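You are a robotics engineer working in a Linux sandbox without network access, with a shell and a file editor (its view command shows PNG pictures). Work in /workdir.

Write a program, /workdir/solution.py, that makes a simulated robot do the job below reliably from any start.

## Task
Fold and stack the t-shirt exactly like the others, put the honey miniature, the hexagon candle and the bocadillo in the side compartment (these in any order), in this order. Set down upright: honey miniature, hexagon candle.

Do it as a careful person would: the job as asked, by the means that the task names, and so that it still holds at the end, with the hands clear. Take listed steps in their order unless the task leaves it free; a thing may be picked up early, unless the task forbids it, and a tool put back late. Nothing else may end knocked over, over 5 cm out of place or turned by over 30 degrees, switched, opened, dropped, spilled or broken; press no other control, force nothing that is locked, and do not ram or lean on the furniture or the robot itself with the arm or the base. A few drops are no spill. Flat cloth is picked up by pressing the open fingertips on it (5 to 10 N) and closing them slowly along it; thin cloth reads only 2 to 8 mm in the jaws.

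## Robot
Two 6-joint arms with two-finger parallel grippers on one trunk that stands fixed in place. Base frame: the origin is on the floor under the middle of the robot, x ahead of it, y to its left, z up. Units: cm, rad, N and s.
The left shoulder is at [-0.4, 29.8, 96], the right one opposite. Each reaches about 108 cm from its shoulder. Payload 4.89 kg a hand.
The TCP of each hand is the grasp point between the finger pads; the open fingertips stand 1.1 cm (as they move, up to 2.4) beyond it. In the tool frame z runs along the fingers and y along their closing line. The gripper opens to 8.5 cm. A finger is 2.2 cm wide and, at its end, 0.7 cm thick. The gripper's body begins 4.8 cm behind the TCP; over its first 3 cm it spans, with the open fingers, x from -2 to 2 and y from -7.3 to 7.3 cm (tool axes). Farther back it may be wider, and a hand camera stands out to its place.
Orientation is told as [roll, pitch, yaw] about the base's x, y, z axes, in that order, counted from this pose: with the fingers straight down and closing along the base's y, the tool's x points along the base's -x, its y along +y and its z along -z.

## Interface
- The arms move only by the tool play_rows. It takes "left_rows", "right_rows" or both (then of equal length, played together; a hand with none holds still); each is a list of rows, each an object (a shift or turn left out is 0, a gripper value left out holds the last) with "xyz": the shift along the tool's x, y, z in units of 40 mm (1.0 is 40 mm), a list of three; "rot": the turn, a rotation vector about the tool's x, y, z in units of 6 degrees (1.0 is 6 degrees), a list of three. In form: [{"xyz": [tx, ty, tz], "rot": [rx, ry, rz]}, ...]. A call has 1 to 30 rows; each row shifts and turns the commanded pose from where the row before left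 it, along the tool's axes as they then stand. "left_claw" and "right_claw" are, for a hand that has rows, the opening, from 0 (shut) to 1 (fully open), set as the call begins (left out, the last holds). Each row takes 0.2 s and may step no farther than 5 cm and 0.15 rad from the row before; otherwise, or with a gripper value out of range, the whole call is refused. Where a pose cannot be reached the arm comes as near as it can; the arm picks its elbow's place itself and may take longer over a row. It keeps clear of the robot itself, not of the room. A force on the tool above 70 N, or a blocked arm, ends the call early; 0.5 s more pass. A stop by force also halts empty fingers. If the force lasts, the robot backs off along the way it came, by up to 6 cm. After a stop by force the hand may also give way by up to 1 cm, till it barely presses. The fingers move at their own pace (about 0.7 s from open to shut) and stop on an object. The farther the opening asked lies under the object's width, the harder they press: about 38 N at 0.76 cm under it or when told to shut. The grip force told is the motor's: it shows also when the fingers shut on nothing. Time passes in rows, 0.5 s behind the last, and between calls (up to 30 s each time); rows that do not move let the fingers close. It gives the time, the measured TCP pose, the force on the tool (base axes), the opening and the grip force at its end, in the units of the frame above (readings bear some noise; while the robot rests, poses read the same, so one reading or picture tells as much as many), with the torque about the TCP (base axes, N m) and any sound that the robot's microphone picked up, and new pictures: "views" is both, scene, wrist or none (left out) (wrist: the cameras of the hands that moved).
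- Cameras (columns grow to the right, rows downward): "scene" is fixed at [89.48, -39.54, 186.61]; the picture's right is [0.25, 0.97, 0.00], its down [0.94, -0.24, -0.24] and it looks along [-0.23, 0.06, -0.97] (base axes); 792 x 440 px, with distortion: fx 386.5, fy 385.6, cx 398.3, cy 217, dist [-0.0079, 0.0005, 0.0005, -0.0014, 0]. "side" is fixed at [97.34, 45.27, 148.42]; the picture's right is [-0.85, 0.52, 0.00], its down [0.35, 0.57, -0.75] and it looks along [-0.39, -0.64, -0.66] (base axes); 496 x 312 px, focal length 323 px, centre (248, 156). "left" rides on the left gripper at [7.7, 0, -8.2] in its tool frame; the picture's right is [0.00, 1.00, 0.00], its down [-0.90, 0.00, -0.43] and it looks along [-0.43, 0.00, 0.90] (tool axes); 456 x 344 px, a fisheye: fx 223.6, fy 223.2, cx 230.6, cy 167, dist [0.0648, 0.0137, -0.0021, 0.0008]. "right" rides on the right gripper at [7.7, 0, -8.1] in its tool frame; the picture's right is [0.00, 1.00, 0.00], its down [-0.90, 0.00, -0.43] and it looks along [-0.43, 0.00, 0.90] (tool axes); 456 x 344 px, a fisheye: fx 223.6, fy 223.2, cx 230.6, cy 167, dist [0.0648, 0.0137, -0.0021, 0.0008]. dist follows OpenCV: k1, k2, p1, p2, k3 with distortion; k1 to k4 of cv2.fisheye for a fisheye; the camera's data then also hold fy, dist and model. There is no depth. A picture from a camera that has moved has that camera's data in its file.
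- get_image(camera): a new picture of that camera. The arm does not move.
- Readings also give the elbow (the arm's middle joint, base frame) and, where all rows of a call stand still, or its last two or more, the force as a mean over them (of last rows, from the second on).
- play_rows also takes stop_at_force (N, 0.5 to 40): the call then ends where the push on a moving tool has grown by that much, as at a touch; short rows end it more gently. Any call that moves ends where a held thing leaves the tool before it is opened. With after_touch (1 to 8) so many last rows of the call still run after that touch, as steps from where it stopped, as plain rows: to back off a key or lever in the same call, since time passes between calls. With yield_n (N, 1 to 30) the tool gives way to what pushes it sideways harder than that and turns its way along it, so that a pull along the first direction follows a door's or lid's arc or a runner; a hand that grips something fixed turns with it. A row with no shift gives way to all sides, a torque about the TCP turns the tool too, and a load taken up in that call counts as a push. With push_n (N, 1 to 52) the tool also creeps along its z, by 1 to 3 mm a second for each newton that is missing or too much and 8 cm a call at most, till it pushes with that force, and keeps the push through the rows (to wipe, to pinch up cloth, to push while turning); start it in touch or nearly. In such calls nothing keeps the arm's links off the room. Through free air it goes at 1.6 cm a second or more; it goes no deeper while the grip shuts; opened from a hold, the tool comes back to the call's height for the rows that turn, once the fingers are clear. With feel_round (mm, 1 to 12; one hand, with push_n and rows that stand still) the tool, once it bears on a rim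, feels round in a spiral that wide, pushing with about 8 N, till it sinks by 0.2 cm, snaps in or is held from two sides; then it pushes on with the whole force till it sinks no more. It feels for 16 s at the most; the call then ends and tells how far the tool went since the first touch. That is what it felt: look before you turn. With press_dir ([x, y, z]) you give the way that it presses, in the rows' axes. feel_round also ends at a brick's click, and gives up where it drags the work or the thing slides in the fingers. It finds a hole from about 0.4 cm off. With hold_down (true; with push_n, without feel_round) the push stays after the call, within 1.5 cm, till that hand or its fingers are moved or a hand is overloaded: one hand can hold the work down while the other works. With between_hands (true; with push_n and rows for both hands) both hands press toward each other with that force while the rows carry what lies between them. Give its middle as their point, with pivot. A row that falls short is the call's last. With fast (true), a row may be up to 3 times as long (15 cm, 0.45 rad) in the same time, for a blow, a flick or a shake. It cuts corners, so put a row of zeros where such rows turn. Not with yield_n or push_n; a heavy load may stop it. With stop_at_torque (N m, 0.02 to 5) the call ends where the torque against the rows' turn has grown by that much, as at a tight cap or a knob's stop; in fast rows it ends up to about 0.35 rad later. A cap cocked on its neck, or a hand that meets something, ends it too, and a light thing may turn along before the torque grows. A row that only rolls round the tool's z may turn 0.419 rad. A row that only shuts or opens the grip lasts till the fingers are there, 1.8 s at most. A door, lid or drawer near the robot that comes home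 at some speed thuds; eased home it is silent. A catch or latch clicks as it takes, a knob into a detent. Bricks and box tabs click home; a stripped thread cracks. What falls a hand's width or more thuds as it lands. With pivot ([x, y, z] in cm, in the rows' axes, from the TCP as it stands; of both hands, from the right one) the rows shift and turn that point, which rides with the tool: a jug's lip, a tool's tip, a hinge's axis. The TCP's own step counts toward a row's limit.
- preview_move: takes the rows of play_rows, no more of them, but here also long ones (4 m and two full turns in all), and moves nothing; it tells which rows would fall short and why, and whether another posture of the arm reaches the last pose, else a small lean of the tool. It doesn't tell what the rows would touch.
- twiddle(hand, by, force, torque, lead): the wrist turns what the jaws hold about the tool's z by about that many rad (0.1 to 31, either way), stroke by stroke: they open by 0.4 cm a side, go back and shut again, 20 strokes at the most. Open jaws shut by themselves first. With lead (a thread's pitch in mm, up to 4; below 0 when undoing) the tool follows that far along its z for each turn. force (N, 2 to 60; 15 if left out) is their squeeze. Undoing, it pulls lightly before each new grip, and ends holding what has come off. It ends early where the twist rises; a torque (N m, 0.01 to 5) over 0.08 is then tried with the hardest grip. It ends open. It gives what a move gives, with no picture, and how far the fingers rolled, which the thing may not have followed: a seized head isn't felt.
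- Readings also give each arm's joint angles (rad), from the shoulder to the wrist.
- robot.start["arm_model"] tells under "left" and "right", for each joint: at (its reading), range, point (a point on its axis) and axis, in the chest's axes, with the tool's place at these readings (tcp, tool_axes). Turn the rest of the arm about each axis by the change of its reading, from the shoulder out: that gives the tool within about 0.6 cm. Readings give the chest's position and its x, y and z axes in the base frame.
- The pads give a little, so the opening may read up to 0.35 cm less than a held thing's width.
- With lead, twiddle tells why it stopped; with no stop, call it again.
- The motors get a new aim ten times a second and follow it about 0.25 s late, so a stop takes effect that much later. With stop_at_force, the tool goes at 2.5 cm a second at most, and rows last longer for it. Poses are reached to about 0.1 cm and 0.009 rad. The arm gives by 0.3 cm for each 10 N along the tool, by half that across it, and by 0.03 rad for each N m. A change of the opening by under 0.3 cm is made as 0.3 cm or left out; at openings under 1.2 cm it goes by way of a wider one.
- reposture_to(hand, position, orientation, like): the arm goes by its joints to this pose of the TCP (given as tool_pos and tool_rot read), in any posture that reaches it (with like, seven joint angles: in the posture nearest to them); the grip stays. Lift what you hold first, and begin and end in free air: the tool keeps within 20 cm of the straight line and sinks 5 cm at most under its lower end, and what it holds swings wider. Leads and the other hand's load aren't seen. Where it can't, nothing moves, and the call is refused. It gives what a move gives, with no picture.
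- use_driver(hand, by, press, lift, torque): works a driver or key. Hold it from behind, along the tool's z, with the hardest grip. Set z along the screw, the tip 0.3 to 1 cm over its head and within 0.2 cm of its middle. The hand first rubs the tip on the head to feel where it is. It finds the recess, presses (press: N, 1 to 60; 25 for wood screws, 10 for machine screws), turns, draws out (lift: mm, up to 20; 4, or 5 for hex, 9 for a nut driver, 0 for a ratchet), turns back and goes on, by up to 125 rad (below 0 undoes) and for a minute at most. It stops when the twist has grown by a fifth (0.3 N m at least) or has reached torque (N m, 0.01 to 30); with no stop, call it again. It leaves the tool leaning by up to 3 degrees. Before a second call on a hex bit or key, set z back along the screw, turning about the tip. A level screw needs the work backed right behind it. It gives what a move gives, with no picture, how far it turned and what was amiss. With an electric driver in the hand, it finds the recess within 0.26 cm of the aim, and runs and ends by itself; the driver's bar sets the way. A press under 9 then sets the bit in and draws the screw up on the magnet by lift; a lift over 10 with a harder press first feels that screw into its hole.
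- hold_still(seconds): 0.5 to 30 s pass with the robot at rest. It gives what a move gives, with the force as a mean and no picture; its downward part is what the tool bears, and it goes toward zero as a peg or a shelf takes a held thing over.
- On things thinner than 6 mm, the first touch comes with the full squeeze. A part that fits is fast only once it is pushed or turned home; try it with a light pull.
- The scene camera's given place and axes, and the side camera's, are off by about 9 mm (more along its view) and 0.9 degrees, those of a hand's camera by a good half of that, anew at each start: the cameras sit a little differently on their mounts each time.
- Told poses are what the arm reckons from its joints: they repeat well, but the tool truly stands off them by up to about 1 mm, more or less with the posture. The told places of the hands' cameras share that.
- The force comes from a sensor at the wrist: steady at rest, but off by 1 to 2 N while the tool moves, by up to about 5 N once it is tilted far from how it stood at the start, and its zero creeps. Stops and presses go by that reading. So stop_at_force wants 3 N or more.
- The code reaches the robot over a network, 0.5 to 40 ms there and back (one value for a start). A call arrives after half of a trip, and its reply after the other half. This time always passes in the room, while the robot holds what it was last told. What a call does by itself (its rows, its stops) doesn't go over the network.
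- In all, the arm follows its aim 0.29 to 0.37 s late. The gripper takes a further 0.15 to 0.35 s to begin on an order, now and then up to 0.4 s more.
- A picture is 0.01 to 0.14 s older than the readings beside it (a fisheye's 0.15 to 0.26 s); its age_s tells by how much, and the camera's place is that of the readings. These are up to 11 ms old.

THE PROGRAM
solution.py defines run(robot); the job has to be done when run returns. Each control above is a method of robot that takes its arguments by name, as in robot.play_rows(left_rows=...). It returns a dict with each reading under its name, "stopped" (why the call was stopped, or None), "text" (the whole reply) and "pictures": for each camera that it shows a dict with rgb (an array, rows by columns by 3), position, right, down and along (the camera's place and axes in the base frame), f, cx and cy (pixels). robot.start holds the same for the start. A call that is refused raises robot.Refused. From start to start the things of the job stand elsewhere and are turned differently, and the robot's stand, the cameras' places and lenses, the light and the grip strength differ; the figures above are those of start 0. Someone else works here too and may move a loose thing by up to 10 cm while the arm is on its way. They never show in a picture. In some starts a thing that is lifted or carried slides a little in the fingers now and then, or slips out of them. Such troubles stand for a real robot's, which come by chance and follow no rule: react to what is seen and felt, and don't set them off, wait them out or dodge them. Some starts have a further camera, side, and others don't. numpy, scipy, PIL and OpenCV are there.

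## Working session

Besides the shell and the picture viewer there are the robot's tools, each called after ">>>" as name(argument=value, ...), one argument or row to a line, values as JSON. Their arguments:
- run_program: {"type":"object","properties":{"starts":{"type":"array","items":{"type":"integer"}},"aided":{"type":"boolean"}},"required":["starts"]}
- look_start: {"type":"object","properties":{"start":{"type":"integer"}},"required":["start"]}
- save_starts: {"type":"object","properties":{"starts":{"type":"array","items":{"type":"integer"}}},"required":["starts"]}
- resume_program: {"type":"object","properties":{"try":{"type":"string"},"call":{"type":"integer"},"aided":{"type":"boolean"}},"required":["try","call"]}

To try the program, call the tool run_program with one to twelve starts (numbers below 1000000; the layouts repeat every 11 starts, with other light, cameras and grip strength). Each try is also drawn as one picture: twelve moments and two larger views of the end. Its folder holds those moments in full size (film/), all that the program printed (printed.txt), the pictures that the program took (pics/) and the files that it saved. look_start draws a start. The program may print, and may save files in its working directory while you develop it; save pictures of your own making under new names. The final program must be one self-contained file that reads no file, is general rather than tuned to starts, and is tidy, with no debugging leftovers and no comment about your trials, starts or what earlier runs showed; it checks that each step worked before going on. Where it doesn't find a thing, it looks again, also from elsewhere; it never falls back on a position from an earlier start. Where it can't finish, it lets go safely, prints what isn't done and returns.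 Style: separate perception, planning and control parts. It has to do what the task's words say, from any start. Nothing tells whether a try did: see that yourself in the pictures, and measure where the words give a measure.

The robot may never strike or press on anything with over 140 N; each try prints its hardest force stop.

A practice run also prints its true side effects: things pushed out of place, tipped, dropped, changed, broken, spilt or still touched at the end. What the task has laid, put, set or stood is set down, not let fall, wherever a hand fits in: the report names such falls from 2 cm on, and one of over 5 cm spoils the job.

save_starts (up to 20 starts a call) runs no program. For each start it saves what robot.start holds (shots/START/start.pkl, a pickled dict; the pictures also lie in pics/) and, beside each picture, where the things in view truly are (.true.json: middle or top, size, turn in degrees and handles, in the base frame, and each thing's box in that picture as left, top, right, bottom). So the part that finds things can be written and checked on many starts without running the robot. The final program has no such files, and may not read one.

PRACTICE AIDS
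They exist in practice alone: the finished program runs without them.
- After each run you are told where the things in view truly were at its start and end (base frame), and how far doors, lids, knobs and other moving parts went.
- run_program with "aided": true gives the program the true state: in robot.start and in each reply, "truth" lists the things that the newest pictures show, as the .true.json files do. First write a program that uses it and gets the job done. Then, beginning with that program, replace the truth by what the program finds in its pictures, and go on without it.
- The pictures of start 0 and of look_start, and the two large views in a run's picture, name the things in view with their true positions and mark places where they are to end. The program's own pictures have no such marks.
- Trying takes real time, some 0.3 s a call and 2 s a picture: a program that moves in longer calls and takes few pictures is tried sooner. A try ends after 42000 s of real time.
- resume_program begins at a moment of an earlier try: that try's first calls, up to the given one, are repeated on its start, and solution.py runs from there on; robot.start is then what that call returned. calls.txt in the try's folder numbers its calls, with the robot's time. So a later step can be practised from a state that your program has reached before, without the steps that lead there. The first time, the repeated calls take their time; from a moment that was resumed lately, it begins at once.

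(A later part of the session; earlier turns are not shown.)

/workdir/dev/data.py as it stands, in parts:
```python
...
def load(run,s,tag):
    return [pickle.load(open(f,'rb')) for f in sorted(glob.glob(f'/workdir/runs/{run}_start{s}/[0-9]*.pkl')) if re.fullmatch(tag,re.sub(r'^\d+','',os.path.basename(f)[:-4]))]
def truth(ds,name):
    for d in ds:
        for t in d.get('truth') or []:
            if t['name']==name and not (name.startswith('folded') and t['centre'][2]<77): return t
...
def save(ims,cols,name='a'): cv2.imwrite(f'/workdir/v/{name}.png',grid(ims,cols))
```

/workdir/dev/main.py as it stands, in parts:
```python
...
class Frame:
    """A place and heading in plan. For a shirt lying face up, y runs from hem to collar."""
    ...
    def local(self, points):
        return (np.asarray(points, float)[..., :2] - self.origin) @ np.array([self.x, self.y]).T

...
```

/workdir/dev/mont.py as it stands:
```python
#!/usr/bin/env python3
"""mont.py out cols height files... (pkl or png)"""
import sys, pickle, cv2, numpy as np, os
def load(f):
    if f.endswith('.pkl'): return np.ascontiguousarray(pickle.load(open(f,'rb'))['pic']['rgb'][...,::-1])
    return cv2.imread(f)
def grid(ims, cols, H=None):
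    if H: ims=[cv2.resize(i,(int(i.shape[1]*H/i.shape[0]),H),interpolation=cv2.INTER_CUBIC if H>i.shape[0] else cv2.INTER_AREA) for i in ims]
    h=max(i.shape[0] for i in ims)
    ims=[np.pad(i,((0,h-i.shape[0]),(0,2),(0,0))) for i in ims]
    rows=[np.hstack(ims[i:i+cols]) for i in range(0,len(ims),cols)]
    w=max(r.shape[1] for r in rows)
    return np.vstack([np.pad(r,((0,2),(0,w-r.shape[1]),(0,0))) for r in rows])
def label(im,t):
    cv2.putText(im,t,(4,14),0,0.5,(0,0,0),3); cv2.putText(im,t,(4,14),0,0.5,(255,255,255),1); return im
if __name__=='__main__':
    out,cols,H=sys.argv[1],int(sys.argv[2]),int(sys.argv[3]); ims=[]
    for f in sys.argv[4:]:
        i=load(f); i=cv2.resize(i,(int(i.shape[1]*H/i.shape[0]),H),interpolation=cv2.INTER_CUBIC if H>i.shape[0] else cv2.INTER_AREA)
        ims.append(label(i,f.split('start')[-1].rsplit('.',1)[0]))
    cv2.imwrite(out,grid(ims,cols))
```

```bash
cd /workdir/runs; ls | tail -30; for s in 220 221 223 224 225 226 228 229 230; do echo "== $s"; sed -n '/> fold_sides/,/< fold_sides/p' 014_start$s/log.txt | cut -c1-190 | head -24; done
```

```text
012_start29
012_start30
012_start31
012_start32
012_start33
012_start38
013_start134
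013_start145
013_start44
013_start45
013_start47
013_start48
013_start49
013_start50
013_start51
013_start52
013_start53
013_start54
014_start220
014_start221
014_start222
014_start223
014_start224
014_start225
014_start226
014_start227
014_start228
014_start229
014_start230
014_start233
== 220
#99 [130s r1521] > fold_sides
#101 [133s r1527]    fit_hamper (F(68.3,0.2,231.5) 0.056) cpu0.0
#103 [137s r1585]      press L[75.61  6.78 81.83] F[-2.5  2.4 13. ] w5.51 R[67.01 -5.02 81.55] F[-1.3  1.5  7.9] w6.59
#104 [140s r1766]      pinch L[75.71  6.72 82.19] F[-1.2  1.  18.2] w0.73 R[66.96 -4.98 82.16] F[-4.6  1.1 21.3] w0.68
#106 [144s r1900]      stretch L[ 71.19  10.97 115.45] F[-1.5 -2.6 -1. ] w0.68 R[ 62.11  -1.3  115.3 ] F[-0.7  1.7  0.4] w0.65
#106 [144s r1900]    span 13.4
#112 [153s r2358] > _pat
#118 [162s r2530] < _pat None L[83.54  0.94 89.49] F[ 0.2 -0.3 -0.8] w3.05 R[ 73.82 -12.42  89.44] F[-1.5  0.1  0.8] w3.05
#118 [162s r2530] < fold_sides None L[83.54  0.94 89.49] F[ 0.2 -0.3 -0.8] w3.05 R[ 73.82 -12.42  89.44] F[-1.5  0.1  0.8] w3.05
== 221
#97 [131s r1570] > fold_sides
#99 [134s r1581]    fit_hamper (F(60.9,-9.9,210.1) 0.051) cpu0.0
#101 [138s r1626]      press L[70.19 -5.78 81.75] F[-0.3  0.6 10.3] w5.64 R[ 57.79 -13.48  81.77] F[-0.3 -0.4 12. ] w5.64
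#102 [140s r1803]      pinch L[70.28 -5.76 82.15] F[-0.6  2.3 19.1] w0.68 R[ 57.8  -13.35  82.12] F[-10.2   4.2  31.3] w0.68
#104 [144s r1959]      stretch L[ 67.58  -0.82 115.44] F[-1.4 -1.2 -1.5] w0.59 R[ 54.77  -8.84 115.39] F[ 0.7 -0.6 -0.9] w0.65
#104 [144s r1959]    span 13.4
#110 [153s r2395] > _pat
#116 [162s r2545] < _pat None L[ 75.32 -14.56  89.55] F[-0.3 -0.1 -0.3] w3.01 R[ 61.73 -23.48  89.5 ] F[-1.1 -0.9  0. ] w3.01
#116 [162s r2545] < fold_sides None L[ 75.32 -14.56  89.55] F[-0.3 -0.1 -0.3] w3.01 R[ 61.73 -23.48  89.5 ] F[-1.1 -0.9  0. ] w3.01
== 223
#97 [135s r1617] > fold_sides
#99 [138s r1633]    fit_hamper (F(56.9,-4.7,235.5) 0.0512) cpu0.0
#101 [142s r1740]      press L[62.96  2.99 81.71] F[ 0.4  2.4 12.4] w5.6 R[55.03 -9.19 81.69] F[ 0.5  1.  10.6] w5.48
#102 [148s r2087]      pinch L[62.81  3.02 81.25] F[0.9 2.5 1.4] w0.64 R[54.9  -9.21 81.89] F[-4.3  1.9 17.2] w0.72
#104 [152s r2308]      stretch L[ 59.12   6.28 115.37] F[-0.3 -1.2 -0.4] w0.64 R[ 50.87  -6.55 115.39] F[ 1.9  2.9 -0.7] w0.72
#104 [152s r2308]    span 13.4
#110 [160s r2701] > _pat
#116 [171s r2852] < _pat None L[72.25 -2.95 89.47] F[ 1.2  0.5 -0.8] w2.99 R[ 63.35 -16.8   89.59] F[0.1 0.4 0. ] w2.99
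#116 [171s r2852] < fold_sides None L[72.25 -2.95 89.47] F[ 1.2  0.5 -0.8] w2.99 R[ 63.35 -16.8   89.59] F[0.1 0.4 0. ] w2.99
== 224
#97 [131s r1537] > fold_sides
#99 [134s r1544]    fit_hamper (F(54.4,-13.0,231.9) 0.0535) cpu0.0
#101 [138s r1587]      press L[60.84 -5.86 81.82] F[-3.4  2.  11.9] w5.75 R[ 52.14 -17.64  81.76] F[-1.3  3.  13.9] w5.8
#102 [140s r1803]      pinch L[60.87 -5.78 82.22] F[-4.   5.8 17.5] w0.65 R[ 51.95 -17.6   82.14] F[-7.3  2.3 23.4] w0.68
#104 [144s r1953]      stretch L[ 57.31  -2.23 115.47] F[-1.6 -0.5 -0.6] w0.6 R[ 48.17 -14.58 115.35] F[ 1.1  0.3 -1.5] w0.68
#105 [145s r1989]      stretch L[ 57.57  -1.96 115.47] F[-2.9 -2.2 -0.6] w0.6 R[ 47.97 -14.91 115.35] F[ 2.1  1.7 -1.4] w0.68
#105 [145s r1989]    span 14.2
#111 [154s r2411] > _pat
#117 [162s r2539] < _pat None L[ 69.8  -12.35  89.63] F[-1.3  0.7 -1.4] w3.05 R[ 59.95 -25.64  89.56] F[ 0.2  0.  -1.9] w3.05
#117 [162s r2539] < fold_sides None L[ 69.8  -12.35  89.63] F[-1.3  0.7 -1.4] w3.05 R[ 59.95 -25.64  89.56] F[ 0.2  0.  -1.9] w3.05
== 225
#98 [135s r1753] > fold_sides
#100 [138s r1762]    fit_hamper (F(58.1,-10.1,239.7) 0.0518) cpu0.0
#102 [140s r1769]    fit_hamper (F(58.2,-10.0,239.9) 0.0335) cpu0.0
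#102 [140s r1770]    fit_hamper (F(58.2,-10.0,239.9) 0.0335) cpu0.9
#104 [144s r1830]      press L[63.67 -2.11 81.85] F[-3.7  0.4 13.6] w5.59 R[ 56.55 -14.98  81.69] F[-1.9  0.6 13.6] w5.64
#105 [150s r2304]      pinch L[63.73 -2.12 81.3 ] F[-0.6  0.9  3.4] w0.68 R[ 56.59 -14.99  81.78] F[-3.4 -1.1 15.5] w0.57
#107 [154s r2514]      stretch L[ 59.44   1.   115.35] F[-1.9 -2.3 -0.2] w0.68 R[ 52.05 -12.44 115.33] F[1.  1.9 0.5] w0.57
#107 [154s r2514]    span 13.4
#113 [163s r2846] > _pat
#119 [171s r3009] < _pat None L[73.13 -7.31 89.55] F[-0.2 -0.7 -0.3] w3.04 R[ 65.13 -21.83  89.48] F[ 0.1 -0.7  0.8] w3.04
#119 [171s r3009] < fold_sides None L[73.13 -7.31 89.55] F[-0.2 -0.7 -0.3] w3.04 R[ 65.13 -21.83  89.48] F[ 0.1 -0.7  0.8] w3.04
== 226
#99 [135s r1553] > fold_sides
#101 [138s r1564]    fit_hamper (F(61.8,-1.7,214.1) 0.0502) cpu0.0
#103 [142s r1601]      press L[70.26  3.1  81.83] F[ 0.5 -1.2 11.3] w5.63 R[58.52 -5.48 81.78] F[0.8 0.8 9.2] w5.56
#104 [145s r1768]      pinch L[70.39  2.96 82.24] F[ 1.7 -3.6 17.6] w0.63 R[58.56 -5.58 82.19] F[-0.7 -4.3 19.9] w0.8
#106 [148s r1910]      stretch L[ 67.75   7.5  115.48] F[-1.3 -2.2 -0.6] w0.59 R[ 55.38  -1.47 115.43] F[ 0.8  0.3 -0.3] w0.73
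#106 [148s r1910]    span 13.4
#112 [157s r2363] > _pat
#118 [165s r2497] < _pat None L[76.64 -5.82 89.55] F[-0.5 -1.8 -0.4] w3.01 R[ 63.33 -15.56  89.56] F[ 0.2  0.  -0.4] w3.01
#118 [165s r2497] < fold_sides None L[76.64 -5.82 89.55] F[-0.5 -1.8 -0.4] w3.01 R[ 63.33 -15.56  89.56] F[ 0.2  0.  -0.4] w3.01
== 228
#99 [132s r1624] > fold_sides
#101 [136s r1632]    fit_hamper (F(63.7,-17.8,213.2) 0.0503) cpu0.0
#103 [139s r1687]      press L[ 72.58 -13.12  81.78] F[-4.3  2.  12. ] w5.64 R[ 60.6  -21.51  81.74] F[-3.4  1.9 15.6] w5.67
#104 [143s r2012]      pinch L[ 72.73 -12.97  82.15] F[-2.5  9.5 15.6] w0.59 R[ 60.62 -21.35  82.13] F[-12.5   7.2  29.7] w0.51
#106 [147s r2233]      stretch L[ 69.65  -8.11 115.35] F[-1.1 -0.7 -0.5] w0.57 R[ 57.51 -17.1  115.32] F[ 0.8 -0.5 -0.6] w0.51
#106 [147s r2233]    span 13.4
#112 [155s r2595] > _pat
#118 [165s r2761] < _pat None L[ 76.45 -22.82  89.41] F[-0.1 -1.4 -0.3] w3.05 R[ 65.1  -31.38  89.45] F[-0.2 -0.5 -0.1] w3.0
#118 [165s r2761] < fold_sides None L[ 76.45 -22.82  89.41] F[-0.1 -1.4 -0.3] w3.05 R[ 65.1  -31.38  89.45] F[-0.2 -0.5 -0.1] w3.0
== 229
#96 [128s r1594] > fold_sides
#98 [132s r1601]    fit_hamper (F(62.6,-9.9,231.1) 0.0559) cpu0.0
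#100 [135s r1639]      press L[70.22 -2.46 81.57] F[0.5 0.5 9.2] w5.6 R[ 61.4  -14.05  81.75] F[-0.5 -0.5 11.5] w5.6
#101 [141s r1961]      pinch L[70.34 -2.12 81.93] F[ 0.2  6.6 13.5] w0.68 R[ 61.15 -13.98  82.16] F[-1.3  1.7 10.4] w0.6
#103 [145s r2158]      stretch L[ 65.64   0.93 115.39] F[-1.2 -0.5  0.1] w0.6 R[ 56.36 -11.32 115.4 ] F[ 0.8 -0.8 -1. ] w0.6
#103 [145s r2158]    span 13.4
#109 [153s r2544] > _pat
#115 [164s r2716] < _pat None L[77.96 -9.37 89.46] F[0.2 0.2 0.4] w3.0 R[ 67.96 -22.53  89.52] F[-0.2 -1.2 -0.6] w3.0
#115 [164s r2716] < fold_sides None L[77.96 -9.37 89.46] F[0.2 0.2 0.4] w3.0 R[ 67.96 -22.53  89.52] F[-0.2 -1.2 -0.6] w3.0
== 230
#99 [136s r1550] > fold_sides
#101 [140s r1557]    fit_hamper (F(74.2,-6.3,218.0) 0.049) cpu0.0
#101 [140s r1558]    fit_hamper (F(74.2,-6.3,218.0) 0.049) cpu0.9
#103 [144s r1605]      press L[81.79 -0.68 81.86] F[-0.5  1.8  9.8] w5.56 R[ 70.66 -10.06  81.81] F[ 0.5  2.9 10.7] w5.56
#104 [147s r1807]      pinch L[81.84 -0.81 82.22] F[-0.9  0.1 16.4] w0.73 R[ 70.72 -10.13  82.17] F[ 0.6  0.9 16.7] w0.66
#106 [151s r1982]      stretch L[ 78.9    3.88 115.49] F[-1.9 -1.3  0.3] w0.63 R[ 67.75  -6.17 115.49] F[ 2.   2.3 -0.9] w0.63
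#106 [151s r1982]    span 13.4
#112 [161s r2484] > _pat
#118 [170s r2611] < _pat None L[ 87.21 -10.33  89.53] F[ 0.5 -0.3 -0.8] w3.04 R[ 76.44 -19.76  89.59] F[0.2 1.  0.2] w3.01
#118 [170s r2611] < fold_sides None L[ 87.21 -10.33  89.53] F[ 0.5 -0.3 -0.8] w3.04 R[ 76.44 -19.76  89.59] F[0.2 1.  0.2] w3.01
```

```bash
cd /workdir/dev; cat exp12.py | sed -n 1,200p | grep -n "wa\|line\|press" | head -40; cat data.py
```

```text
44:    def pinch2(s, way, w, high=12, need=4., again=None):
45:        way = dict(way)
47:            claws = {h + '_claw': w/8.5 for h in way}
48:            if attempt == 0: s.go({h: P + UP*high for h, P in way.items()}, {h: P + UP*2 for h, P in way.items()}, **claws, **FAST)
49:            else: s.go({h: s.cmd[h] + UP*2 for h in way}); s.go({h: P + UP*2 for h, P in way.items()}, {'n': 3}, **claws)
50:            f0 = {h: s.force(h)[2] for h in way}; s.go(way)
52:                f = {h: s.force(h)[2] - f0[h] for h in way}; s.say('   press', *[f'{h[0]} {s.at(h)[2] - low(s.cmd[h], w):.2f} {f[h]:.1f}' for h in way])
54:                s.go({h: s.cmd[h] - UP*np.clip((need + 2 - f[h])*.05, 0, .3) for h in way})
55:            s.play(**{h + '_rows': [{}] for h in way}, **{h + '_claw': 0 for h in way}); s.log('  shut')
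56:            way = {h: P + (again[h] if again else 0) for h, P in way.items() if s.width(h) < .08}
57:            if not way: return True
94:H = dict(xs=13.5, ws=3, deep=1.7, roll=.1, ul=.9, off=3.5, la=10.2, lean=1., over=3, wa=4.5, hem=9., hd=0, p1=5., p2=-8.6, u0=9, tl=19, air=1.75, uo=1.2)
95:V = [dict(H), dict(H, hd=1), dict(H, xs=14.5, air=1.57), dict(H, xs=14.5, hd=1), dict(H, xs=15.5, hd=1, air=1.57), dict(H, wa=5.5), dict(H, hd=1, air=1.57), dict(H, xs=15.5, u0=10.5),
96:     dict(H, hd=1, wa=5.5, u0=10.5), dict(H, u0=7.5, air=1.57), dict(H, xs=14.5, hd=1, wa=3.8, over=4.5), dict(H, hd=1, lean=1.1, over=1.5, hem=8)]
131:    m0 = (b.cmd['left'][:3] + b.cmd['right'][:3])/2; m1 = np.r_[G((xm, y1 + 25 + drag)), 111]; ways = []
134:        ways.append({h: hold(h, m + SIDE[h]*e*22.5, (m + SIDE[h]*e*22.5)[2], 1.1 - .2*u) for h in HANDS})
135:    b.go(*ways, **EASY); b.log('level'); b.stretch(9, 1.5); b.others('diag'); b.where('diag', G, TZ); half = b.span()/2 - .3
149:    way = {h: grip(h, F((SIDE[h]*xs[h], ye[h] - deep + w/2)), TZ + .05, az(-SIDE[h]*F.M[0]), w, .1) for h in HANDS}; dev = {h: wrap(way[h][3] - az(-SIDE[h]*F.M[0])) for h in HANDS}; b.say('way', xs, *[way[h][3:] for h in HANDS], 'dev', *dev.values())
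150:    for h in HANDS: way[h][4:] -= F.M[1]*v['roll']; way[h][2] += v['roll']*w/2
151:    if not b.pinch2(way, w, again={h: np.r_[-F.M[1]*.4, 0, 0, 0, 0] for h in HANDS}) or max(b.width(h) for h in HANDS) > .9: raise Stop('shoulders')
167:    def outline(): b.say(*[T.local(np.array(c)) for c in b.truth['yellow t-shirt']['corners']], [round(c[2] - top, 1) for c in b.truth['yellow t-shirt']['corners']], b.truth['yellow t-shirt'].get('lies_open'))
168:    b.view('half', T((x0, 0)), TV); b.where('half', T, top); outline()
169:    # line A
170:    w, lean = v['wa'], v['lean']; ys = {'right': v['p1'], 'left': v['p2']}
171:    way = {h: grip(h, T((v['off'], ys[h])), top + .2, T.a + (h == 'right')*np.pi, w, .4, .3) for h in HANDS}
172:    if not b.pinch2(way, w, need=5, again={h: np.r_[SIDE[h]*T.M[1]*.7, 0, 0, 0, 0] for h in HANDS}): raise Stop('line')
173:    def za(u, z, lean=0.): return {h: np.r_[T((u, ys[h])), top + z, way[h][3], way[h][4:]*(1 - lean*.5) - T.M[0]*lean] for h in HANDS}
175:    b.go(za(v['off'] - 3, 12), za(v['u0'] - 3, hang + 1.5), za(v['u0'], hang + 1.5), step=4.5, smooth=4); b.log('line A'); s0 = b.span(); b.stretch(2.4, .8, 1.); ys = {h: ys[h] - SIDE[h]*(b.span() - s0 - .3)/2 for h in HANDS}; b.others('a'); b.where('a', T, top)
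180:    b.view('done', T.o, TV); b.where('done', T, top); outline(); b.others('done')
184:    b.view('done2', T.o, TV); b.where('done2', T, top); outline(); b.others('done2')
import glob, pickle, os, re, cv2, numpy as np
from mont import grid, label
np.set_printoptions(precision=2, suppress=True, linewidth=200)
S13=(44,45,134,47,48,49,50,51,52,53,54,145)
def load(run,s,tag):
    return [pickle.load(open(f,'rb')) for f in sorted(glob.glob(f'/workdir/runs/{run}_start{s}/[0-9]*.pkl')) if re.fullmatch(tag,re.sub(r'^\d+','',os.path.basename(f)[:-4]))]
def truth(ds,name):
    for d in ds:
        for t in d.get('truth') or []:
            if t['name']==name and not (name.startswith('folded') and t['centre'][2]<77): return t
def show(f,lo,hi): return cv2.applyColorMap(np.clip((f.T[::-1]-lo)/(hi-lo)*255,0,255).astype(np.uint8),cv2.COLORMAP_TURBO)
def rgbplan(cam,frame,box,z,cell):
    g=np.stack(np.meshgrid(np.arange(box[0],box[1],cell),np.arange(box[2],box[3],cell),indexing='ij'),-1)
    uv=cam.project(np.dstack([frame(g),np.full(g.shape[:2],z)])).astype(np.float32)
    im=np.ascontiguousarray(cv2.remap(cam.rgb,uv[...,0],uv[...,1],cv2.INTER_CUBIC).transpose(1,0,2)[::-1,:,::-1])
    px=lambda p: np.round(np.stack([(frame.local(p)[...,0]-box[0])/cell, g.shape[1]-1-(frame.local(p)[...,1]-box[2])/cell],-1)).astype(np.int32)
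    return im,px
def save(ims,cols,name='a'): cv2.imwrite(f'/workdir/v/{name}.png',grid(ims,cols))
```

```bash
cd /workdir/runs; ls 014_start223 | head -80; ls 014_start223/film; sed -n 95,112p 014_start223/calls.txt | cut -c1-260; cat ../dev/trk.py; cd ../dev; python trk.py 014 "side compartment" 223 224 225 228 229
```

```text
000overlooks_scene.pkl
001overlooks_right.pkl
002overlooks_left.pkl
003overlooks_side.pkl
004measure_pile_right.pkl
005measure_pile_right.pkl
006measure_pile_right.pkl
007measure_pile_right.pkl
008measure_pile_right.pkl
009measure_pile_right.pkl
010measure_pile_right.pkl
011measure_pile_right.pkl
012measure_pile_left.pkl
013measure_pile_left.pkl
014measure_pile_left.pkl
015measure_pile_left.pkl
016measure_pile_left.pkl
017measure_pile_left.pkl
018measure_pile_left.pkl
019measure_pile_left.pkl
020find_gifts_right.pkl
021find_gifts_right.pkl
022find_gifts_right.pkl
023overlooks_scene.pkl
024overlooks_right.pkl
025overlooks_left.pkl
026overlooks_side.pkl
027find_shirt_right.pkl
028find_shirt_right.pkl
029after_take_up_scene.pkl
030after_take_up_side.pkl
031catch_lowest_left.pkl
032catch_lowest_left.pkl
033catch_lowest_left.pkl
034catch_lowest_left.pkl
035stretch_lay_out_scene.pkl
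036stretch_lay_out_side.pkl
037lay_out_right.pkl
038stretch_lay_double_scene.pkl
039stretch_lay_double_side.pkl
040after_lay_double_scene.pkl
041after_lay_double_side.pkl
042fold_sides_right.pkl
043stretch_fold_sides_scene.pkl
044stretch_fold_sides_side.pkl
045is_neat_right.pkl
046pack_right.pkl
047find_gifts_right.pkl
048find_gifts_right.pkl
049find_gifts_right.pkl
050inspect_right.pkl
051inspect_right.pkl
052inspect_right.pkl
053inspect_right.pkl
054inspect_right.pkl
055inspect_right.pkl
056end_scene.pkl
057end_side.pkl
calls.txt
film
film.png
log.txt
pics
printed.txt
solution.py
00_0s.png
01_18s.png
02_43s.png
03_58s.png
04_81s.png
05_100s.png
06_114s.png
07_135s.png
08_152s.png
09_180s.png
10_227s.png
11_240s.png
95 134.7 s play_rows
96 134.7 s get_image
97 134.7 s get_image
98 138.0 s play_rows
99 138.0 s get_image
100 140.4 s play_rows
101 142.3 s play_rows
102 148.0 s play_rows
103 151.0 s play_rows
104 151.8 s play_rows
105 151.9 s get_image
106 151.9 s get_image
107 154.5 s play_rows
108 157.7 s play_rows
109 159.2 s play_rows
110 160.4 s play_rows
111 162.7 s play_rows
112 165.0 s play_rows
import sys; from data import *
run,name=sys.argv[1:3]
for s in sys.argv[3:]:
    last=None; out=s
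    for f in sorted(glob.glob(f'/workdir/runs/{run}_start{s}/[0-9]*.pkl')):
        t=truth([pickle.load(open(f,'rb'))],name)
        if t:
            p=np.r_[t.get('centre',t.get('top'))[:2],t['yaw']/10]
            if last is not None and np.abs(p-last).max()>.25: out+=f' | {lf}->{os.path.basename(f)[:-4]} {p-last}'
            last=p; lf=os.path.basename(f)[:-4]
    print(out)
223 | 042fold_sides_right->043stretch_fold_sides_scene [ 3.9 -3.2 -0.1]
224 | 042fold_sides_right->043stretch_fold_sides_scene [ 4.2 -3.4  0. ]
225 | 043fold_sides_right->044stretch_fold_sides_scene [ 5. -3.  0.]
228 | 042fold_sides_right->043stretch_fold_sides_scene [ 0.6 -1.   0. ] | 050inspect_right->051inspect_right [-0.3  0.3  0. ]
229 | 042fold_sides_right->043stretch_fold_sides_scene [ 0.8 -0.8  0. ]
```

```bash
cd /workdir/dev; python - <<'E'
from main import *; from data import *
for s in (221,):
    ds=load('014',s,'.*')
    for d in (ds[0],ds[-2]):
        for t in d['truth']:
            if 'shirt' in t['name']: print(t)
for s in range(220,231):
    d=load('014',s,'is_neat_right')[0]; print(s,d['pile_z'], end=' ')
    T=Frame(*d['pile'])
    d0=load('014',s,'measure_pile_.*')
    t=truth(d0,'folded yellow t-shirt'); print(T.local(np.array(t['centre'])), t.get('top_z'), t['size'], t['yaw'], np.degrees(T.angle)%360)
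E
python rep.py 014 is_neat
```

```text
{'name': 'yellow t-shirt', 'centre': [95.2, -68.1, 77.7], 'corners': [[82.6, -66.4, 74.8], [93.8, -77.8, 74.6], [106.5, -68.8, 75.3], [97.0, -60.6, 81.0]], 'top_z': 85.0, 'own_corners': [[97.3, -65.3, 74.7], [94.1, -66.7, 74.6], [84.8, -66.6, 74.6], [103.9, -73.1, 75.0]], 'lies_open': 0.19, 'neck': [93.8, -72.6, 74.7]}
{'name': 'yellow t-shirt', 'centre': [65.2, -12.5, 80.4], 'corners': [[51.6, -11.1, 80.0], [60.2, -25.4, 80.9], [78.9, -14.0, 80.1], [68.1, -0.2, 80.9]], 'top_z': 82.4, 'own_corners': [[58.9, -15.2, 79.5], [54.1, -13.6, 79.4], [64.3, -14.8, 80.4], [59.5, -9.6, 79.3]], 'lies_open': 0.27, 'neck': [56.4, -18.6, 79.7]}
220 78.72317910035635 [0.15 0.12] None [18.9, 22.9, 2.1] 142.0 233.2394487827058
221 78.7137243607555 [0.09 0.17] None [18.9, 22.9, 2.1] 121.0 212.04001036286533
222 79.00317638869275 [ 34.46 -33.68] None [18.9, 22.9, 2.1] 87.0 197.8647889756541
223 78.64266665283643 [0.23 0.04] None [18.9, 22.9, 2.1] 146.0 237.37747730309508
224 78.79485462557828 [ 0.2  -0.08] None [18.9, 22.9, 2.1] 143.0 233.43043471441607
225 78.69123082169253 [-0.06 -0.02] None [18.9, 22.9, 2.1] 150.0 241.26085791453733
226 78.81984086222762 [ 0.17 -0.18] None [18.9, 22.9, 2.1] 125.0 216.24170086049136
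227 78.78847660171513 [-0.07 -0.01] None [18.9, 22.9, 2.1] 113.0 203.95493925379708
228 78.69594568870028 [0.03 0.12] None [18.9, 22.9, 2.1] 124.0 214.9684613157562
229 78.72079831144818 [0.08 0.04] None [18.9, 22.9, 2.1] 141.0 232.666490987575
230 78.80652974766174 [-0.01 -0.14] None [18.9, 22.9, 2.1] 129.0 219.48846169956605
220 is_nea x -8.6..9.9 y -12.5..8.9 size [18.2 19. ] top 3.3 own (-0.2,4.2,0.7) (4.1,6.1,0.2) (-1.1,1.2,1.3) (6.2,1.4,0.2) (0.0,9.0,0.2)
221 is_nea x -8.2..9.3 y -12.8..9.1 size [16.7 19.8] top 3.2 own (1.4,4.8,0.3) (5.3,8.0,0.2) (-1.1,-0.0,1.2) (5.9,1.3,0.1) (-0.1,8.7,0.5)
222 is_nea x -9.5..8.8 y -11.4..8.9 size [18.3 19.8] top 3.2 own (-1.9,6.1,0.6) (1.9,7.7,0.2) (0.3,-0.6,1.2) (4.6,1.2,0.1) (-0.0,9.0,0.2)
223 is_nea x -8.1..10.8 y -12.4..9.4 size [16.2 18.9] top 2.9 own (2.4,4.5,0.6) (7.2,6.6,-0.6) (0.6,1.3,0.9) (5.5,2.6,-3.6) (0.5,9.4,0.2)
224 is_nea x -7.7..8.9 y -12.2..9.7 size [15.7 20.9] top 3.0 own (0.3,6.8,0.2) (4.1,7.1,-1.0) (0.3,-0.2,1.5) (4.9,1.9,-3.8) (0.1,9.2,0.2)
225 is_nea x -7.9..9.7 y -12.2..8.6 size [17.2 19. ] top 3.7 own (2.9,4.7,0.2) (7.4,7.7,-0.9) (0.8,0.0,1.5) (3.8,-1.7,-4.0) (-0.8,8.0,0.6)
226 is_nea x -8.5..9.5 y -11.7..9.4 size [17.9 18.9] top 3.0 own (0.7,6.3,0.2) (6.7,6.2,0.5) (-0.8,-0.5,1.1) (5.1,3.4,0.1) (0.9,8.6,1.0)
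227 is_nea x -9.4..10.1 y -12.8..8.7 size [19.4 19.6] top 3.5 own (1.3,4.4,0.8) (4.6,7.3,0.2) (0.1,0.2,1.4) (5.1,0.9,0.1) (-0.6,8.6,0.2)
228 is_nea x -9.1..10.1 y -12.9..9.2 size [18.2 19.9] top 3.3 own (-0.8,6.8,0.3) (4.0,8.3,0.2) (0.9,-0.5,0.5) (4.6,-1.2,0.1) (-0.5,8.1,0.8)
229 is_nea x -8.4..8.9 y -9.9..11.5 size [17.2 20.2] top 3.1 own (1.6,8.6,0.5) (5.4,9.0,0.2) (-2.3,-1.0,1.2) (3.7,2.2,0.1) (-0.4,9.4,1.6)
230 is_nea x -8.9..10.2 y -11.7..9.0 size [18.9 19.4] top 3.3 own (-0.4,6.5,0.4) (5.8,7.6,0.2) (1.1,0.1,0.5) (4.3,0.8,0.1) (-0.8,8.8,0.5)
```

View /workdir/v/a.png

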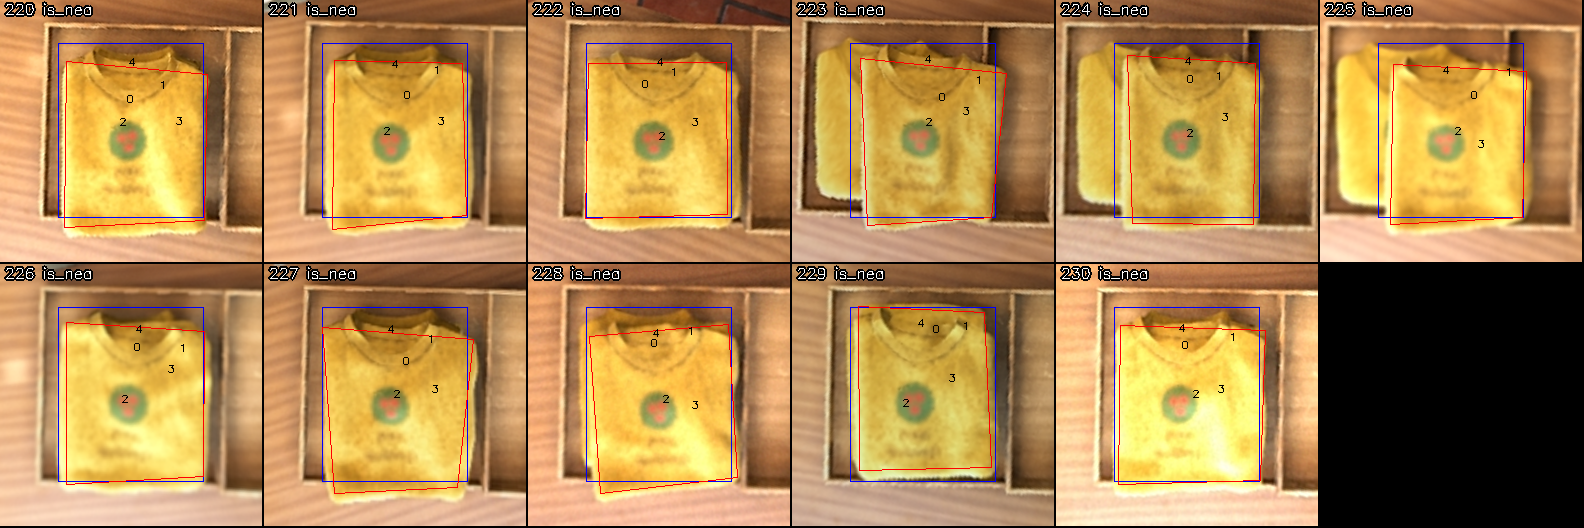

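```bash
cd /workdir/runs; for s in 222 233; do echo "== $s"; grep -v "grasp\|fit_gift\|_carry\|stretch\|lowest_point\|calibrate" 014_start$s/log.txt | cut -c1-200; done; cd ../dev; python - <<'E'
from main import *; from data import *
ims=[]
for s in (222,233):
    for tag in ('overlooks_scene','after_slide_scene','end_scene'):
        for d in load('014',s,tag)[-2:] if 'slide' in tag else load('014',s,tag)[:1]:
            ims.append(label(np.ascontiguousarray(d['pic']['rgb'][:,130:650,::-1]),f'{s} {tag}'))
save(ims,4)
E
```

```text
== 222
#0 [0s r0] > survey
#5 [3s r12]    spot_pile [95.35 53.23] cpu0.4
#39 [50s r147]    fit_pile (F(96.5,52.3,177.7) 0.157) cpu0.0
#39 [50s r147]    fit_hamper (F(96.8,57.3,175.8) 0.0783) cpu0.1
#39 [50s r148]    spot_gifts ((1 [74.3  52.14]) (1 [73.17 46.16]) (1 [73.22 44.64]) (-1 [74.9  60.19])) cpu0.3
#45 [58s r168]    spot_gifts ((1 [74.16 52.25]) (1 [73.77 45.07]) (-1 [74.79 60.15])) cpu0.1
#45 [58s r168] < survey None L[ 79.55  43.37 108.41] F[0.  0.3 0.1] w8.53 R[ 59.17   7.56 108.34] F[ 0.  -0.6  0.1] w8.53
#45 [58s r173]    working_place F(73.0,14.0,195.0) cpu2.9
#45 [58s r173] > take_up
#45 [58s r173] > find_shirt
#50 [64s r190]    spot_loose_cloth [75. -4.] cpu0.0
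#54 [70s r206] < find_shirt ([77.1  -5.13] arr(303, 2)) L[ 43.96  41.99 130.44] F[ 0.1 -0.3  0.4] w8.53 R[81.63 -0.74 97.2 ] F[-0.1 -0.9  0. ] w8.53
#54 [70s r206]    protruding_grip ([70.9   4.49] [ 0.54 -0.84] False) cpu0.0
#54 [70s r206]    sleeve_grip ([ 80.82 -14.25] [-0.17  0.99] True) cpu0.0
#54 [70s r206]    protruding_grip ([70.9   4.49] [ 0.54 -0.84] False) cpu0.0
#56 [75s r243]      press L[ 43.95  41.98 130.45] F[ 0.4 -0.1  0.3] w8.53 R[ 81.02 -14.18  76.9 ] F[-0.2 -0.6  6.2] w4.03
#57 [81s r413]      pinch L[ 43.94  41.99 130.45] F[ 0.2 -0.4  0.3] w8.53 R[ 81.03 -14.21  77.11] F[2.1 0.9 8.8] w0.44
#59 [88s r562] < take_up right L[ 42.54  12.04 113.19] F[ 0.4 -0.1  2.5] w8.53 R[ 65.87 -20.89 155.75] F[ 1.4 -2.  -2. ] w0.4
#61 [88s r567] > _slide
#65 [95s r711]      slide L[92.85 75.19 78.32] F[0.3 1.4 1.3] w0.61 R[ 65.86 -20.88 155.76] F[ 1.3 -1.7 -1.2] w0.4
#69 [107s r1001] < _slide None L[63.34 29.59 90.33] F[ 0.1 -0.6  0.1] w2.6 R[ 65.85 -20.88 155.76] F[ 1.1 -1.6 -1.4] w0.4
#73 [109s r1047]    fit_hamper (F(73.5,14.1,196.0) 0.071) cpu1.3
#73 [109s r1047] > _catch_lowest
#81 [118s r1240]    catch_pose [ 73.38 -24.69 111.2   -1.44   0.2   -1.56] cpu0.0
#83 [123s r1345]      catch_lowest L[ 72.97 -22.27 111.29] F[ 0.8 -0.1  2.6] w0.23 R[ 65.84 -20.89 155.73] F[ 1.4 -1.6 -1.3] w0.4
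#83 [123s r1345] < _catch_lowest None L[ 72.97 -22.27 111.29] F[ 0.8 -0.1  2.6] w0.23 R[ 65.84 -20.89 155.73] F[ 1.4 -1.6 -1.3] w0.4
#83 [123s r1345] > lay_out
#87 [129s r1501]    span 49.5
#94 [138s r1681]    fit_hamper (F(73.4,15.0,195.2) 0.0383) cpu0.0
#94 [138s r1682]    fit_hamper (F(73.4,15.0,195.2) 0.0383) cpu0.9
#94 [138s r1682]    fit_collar (F(109.3,15.5,235.9) 0.322 True) cpu0.2
#94 [138s r1682] < lay_out F(109.3,15.5,235.9) L[ 60.7   22.72 108.42] F[ 0.  -0.1  0.5] w8.53 R[ 77.71 -18.31 114.49] F[-0.2 -0.3 -0.3] w8.53
#94 [138s r1682] > take_shoulders
#94 [138s r1682]    shoulder_pinches {l:(14.5 [75.38 -8.76 74.6  -0.59  0.14  0.03]) r:(14.5 [ 99.41 -25.01  74.71   2.65   0.23  -0.01])} cpu0.0
#96 [143s r1700]      press L[75.05 -8.86 77.21] F[0.1 0.1 1.2] w3.04 R[ 98.94 -24.88  77.22] F[ 0.4 -0.4  2.4] w3.0
#97 [144s r1719]      press L[75.05 -8.86 77.2 ] F[-0.6  0.9  5.5] w3.04 R[ 98.94 -24.87  77.21] F[ 0.2 -0.2  5.2] w3.0
#98 [145s r1768]      pinch L[75.08 -8.81 77.21] F[ 1.1 -0.2  5.6] w0.23 R[ 98.94 -24.86  77.15] F[-0.4 -0.6  5.2] w0.21
#99 [149s r1864] < take_shoulders ({l:[14.5  38.42] r:[-14.5   38.42]} {l:8.88e-16 r:0.1}) L[ 80.33  -0.37 118.8 ] F[ 0.4 -0.2 -0.1] w0.23 R[103.28 -16.97 118.18] F[ 1.1 -0.7 -0.8] w0.21
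#99 [149s r1864] > lay_double
#102 [154s r1965]    span 31.0
#108 [163s r2307] < lay_double None L[62.26 15.59 94.49] F[ 0.3 -0.2  0.6] w2.56 R[ 72.46 -15.89  94.38] F[ 1.2 -1.1 -0.6] w2.48
#110 [163s r2310] > fold_sides
#112 [166s r2317]    fit_hamper (F(73.3,14.2,196.5) 0.0392) cpu0.0
#112 [166s r2318]    fit_hamper (F(73.3,14.2,196.5) 0.0392) cpu0.9
#114 [171s r2371]      press L[82.5  16.11 81.95] F[0.  0.3 6.9] w5.52 R[68.63 11.8  81.86] F[ 1.3 -0.6  6.4] w5.56
#115 [174s r2541]      pinch L[82.57 16.08 82.26] F[-0.5 -2.3 15.5] w0.44 R[68.7  11.73 82.21] F[ 2.1 -2.4 14. ] w0.67
#117 [178s r2693]    span 13.4
#123 [186s r3027] > _pat
#129 [194s r3205] < _pat None L[85.55  5.3  89.64] F[-0.1 -0.2 -0.8] w3.0 R[70.62  0.55 89.7 ] F[ 0.7 -0.5 -0.8] w3.04
#129 [194s r3205] < fold_sides None L[85.55  5.3  89.64] F[-0.1 -0.2 -0.8] w3.0 R[70.62  0.55 89.7 ] F[ 0.7 -0.5 -0.8] w3.04
#131 [198s r3224]    judge_fold (1.35 0.687) cpu0.0
#131 [198s r3224] > put_down
#131 [198s r3224] < put_down None L[ 47.63  45.77 108.37] F[ 0.1 -0.2  0.4] w8.53 R[ 69.98   5.58 114.38] F[ 0.2 -0.3 -0.5] w8.53
#134 [203s r3246]    fit_hamper (F(73.5,14.1,196.0) 0.0726) cpu0.0
#140 [209s r3279]    spot_gifts ((1 [73.77 44.96]) (1 [74.18 52.33]) (-1 [74.81 60.16])) cpu0.1
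#147 [220s r3348]   touch touch_down stopped in row 8 (left hand): the force on the tool changed by as much as was asked; the commanded pose now li L[62.16 24.   79.6 ] F[-0.6 -0.1  0.6] w4.12 R[ 35.1
#158 [238s r3432]   touch touch_down stopped in row 8 (left hand): the force on the tool changed by as much as was asked; the commanded pose now li L[70.02 26.25 78.93] F[ 0.2 -0.3  0.1] w3.63 R[ 35.1
#169 [257s r3513]   touch touch_down stopped in row 8 (left hand): the force on the tool changed by as much as was asked; the commanded pose now li L[78.06 28.65 77.88] F[ 0.2 -0.6  0.6] w3.4 R[ 35.15
#173 [261s r3531] > _slide
#177 [267s r3562]      slide L[63.88 29.75 79.55] F[ 2.3  6.6 28. ] w0.61 R[ 35.07 -62.07 114.29] F[ 0.2  0.2 -0.3] w8.53
#181 [280s r3687] < _slide None L[92.84 75.19 90.36] F[0.3 0.1 0.3] w2.6 R[ 35.13 -62.07 114.27] F[-0.1 -0.2  0. ] w8.53
#185 [282s r3699]    fit_hamper (F(96.4,56.8,175.6) 0.0715) cpu1.2
#188 [285s r3708] end
== 233
#0 [0s r0] > survey
#5 [3s r11]    spot_pile [97.45 52.94] cpu0.3
#39 [49s r150]    fit_pile (F(96.5,52.5,177.7) 0.185) cpu0.0
#39 [49s r150]    fit_hamper (F(96.7,57.4,175.9) 0.0786) cpu0.1
#39 [49s r150]    spot_gifts ((1 [74.38 52.52]) (1 [73.36 46.37]) (1 [73.46 45.04]) (-1 [74.9  60.37])) cpu0.3
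#45 [56s r170]    spot_gifts ((1 [74.14 52.37]) (1 [73.65 45.17]) (-1 [74.76 60.25])) cpu0.1
#45 [56s r170] < survey None L[ 79.72  43.63 108.44] F[-0.4  0.3  0. ] w8.52 R[ 59.29   7.91 108.28] F[-0.1 -0.2 -0.6] w8.52
#45 [56s r174]    working_place F(77.0,12.0,225.0) cpu2.9
#45 [56s r174] > take_up
#45 [56s r174] > find_shirt
#50 [62s r192]    spot_loose_cloth [77. -4.] cpu0.0
#54 [68s r213] < find_shirt ([77.01 -5.22] arr(299, 2)) L[ 43.96  42.02 130.47] F[-0.9  0.2 -0.5] w8.52 R[83.66 -0.78 97.19] F[-0.3 -0.6 -0.6] w8.52
#54 [68s r213]    protruding_grip ([ 85.75 -11.08] [-0.83  0.56] False) cpu0.0
#54 [68s r213]    sleeve_grip ([73.27  4.35] [ 0.55 -0.84] True) cpu0.0
#54 [68s r213]    protruding_grip ([ 85.75 -11.08] [-0.83  0.56] False) cpu0.0
#56 [73s r298]      press L[ 43.93  42.02 130.49] F[-0.7  0.  -0.6] w8.52 R[73.4   4.43 77.26] F[-1.5 -0.4 12.9] w4.05
#57 [79s r507]      pinch L[ 43.91  42.02 130.49] F[-0.7  0.2 -0.7] w8.52 R[73.39  4.39 77.42] F[-3.3 -1.8 15.6] w0.36
#59 [86s r711] < take_up right L[ 42.58  12.07 113.19] F[ 1.2 -1.   0.7] w8.52 R[ 65.78 -20.77 155.75] F[-1.  -0.4 -2.5] w0.27
#61 [86s r714] > _slide
#65 [93s r855]      slide L[92.79 75.21 78.39] F[ 0.  -0.2  0.5] w0.59 R[ 65.78 -20.78 155.77] F[-1.  -0.4 -2.2] w0.27
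#69 [108s r1154] < _slide None L[60.86 20.77 90.4 ] F[0.7 0.8 0. ] w2.6 R[ 65.8  -20.76 155.76] F[-0.7 -0.2 -1.7] w0.27
#73 [110s r1206]    fit_hamper (F(77.4,12.6,225.6) 0.0743) cpu1.3
#73 [110s r1206] > _catch_lowest
#81 [119s r1376]    catch_pose [ 68.78 -15.57 111.2   -1.2    0.56  -1.47] cpu0.0
#83 [127s r1539]      catch_lowest L[ 67.8  -13.29 111.32] F[ 2.3 -0.6  0.6] w0.36 R[ 65.78 -20.75 155.71] F[-0.8  0.1 -2.3] w0.27
#83 [127s r1539] < _catch_lowest None L[ 67.8  -13.29 111.32] F[ 2.3 -0.6  0.6] w0.36 R[ 65.78 -20.75 155.71] F[-0.8  0.1 -2.3] w0.27
#83 [127s r1539] > lay_out
#85 [131s r1633]    span 46.5
#92 [140s r1825]    fit_hamper (F(77.1,12.3,224.2) 0.0439) cpu0.0
#92 [140s r1826]    fit_hamper (F(77.1,12.3,224.2) 0.0439) cpu0.8
#92 [140s r1826]    fit_collar (F(105.3,-9.2,141.6) 0.478 False) cpu0.3
#94 [143s r1833]    fit_hamper (F(77.3,12.3,225.2) 0.0472) cpu0.0
#94 [143s r1834]    fit_hamper (F(77.3,12.3,225.2) 0.0472) cpu0.8
#94 [143s r1835]    fit_collar (F(104.7,-10.7,138.8) 0.454 False) cpu0.3
#94 [143s r1835] < SETBACK lay_out it lies face down L[ 57.86  26.81 108.44] F[ 0.  -0.6  0.2] w8.52 R[ 80.76  -3.78 114.45] F[-0.2  0.2  0. ] w8.52
#94 [143s r1835] > take_up
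#94 [143s r1835] < SETBACK take_up dev limit L[ 57.86  26.81 108.44] F[ 0.  -0.6  0.2] w8.52 R[ 80.76  -3.78 114.45] F[-0.2  0.2  0. ] w8.52
#94 [143s r1835] > put_down
#94 [143s r1835] < put_down None L[ 57.86  26.81 108.44] F[ 0.  -0.6  0.2] w8.52 R[ 80.76  -3.78 114.45] F[-0.2  0.2  0. ] w8.52
#94 [143s r1835] > _slide
#98 [150s r1856]      slide L[61.1  21.18 78.41] F[0.6 0.8 0.4] w0.59 R[ 80.8   -3.75 114.48] F[0.2 0.5 0.2] w8.52
#102 [164s r2269] < _slide None L[92.81 75.23 90.37] F[ 0.1  0.7 -0.5] w2.6 R[ 80.83  -3.74 114.43] F[ 0.1  0.2 -0.1] w8.52
#106 [166s r2282]    fit_hamper (F(96.6,57.3,175.6) 0.0535) cpu1.1
#109 [170s r2293] end
```

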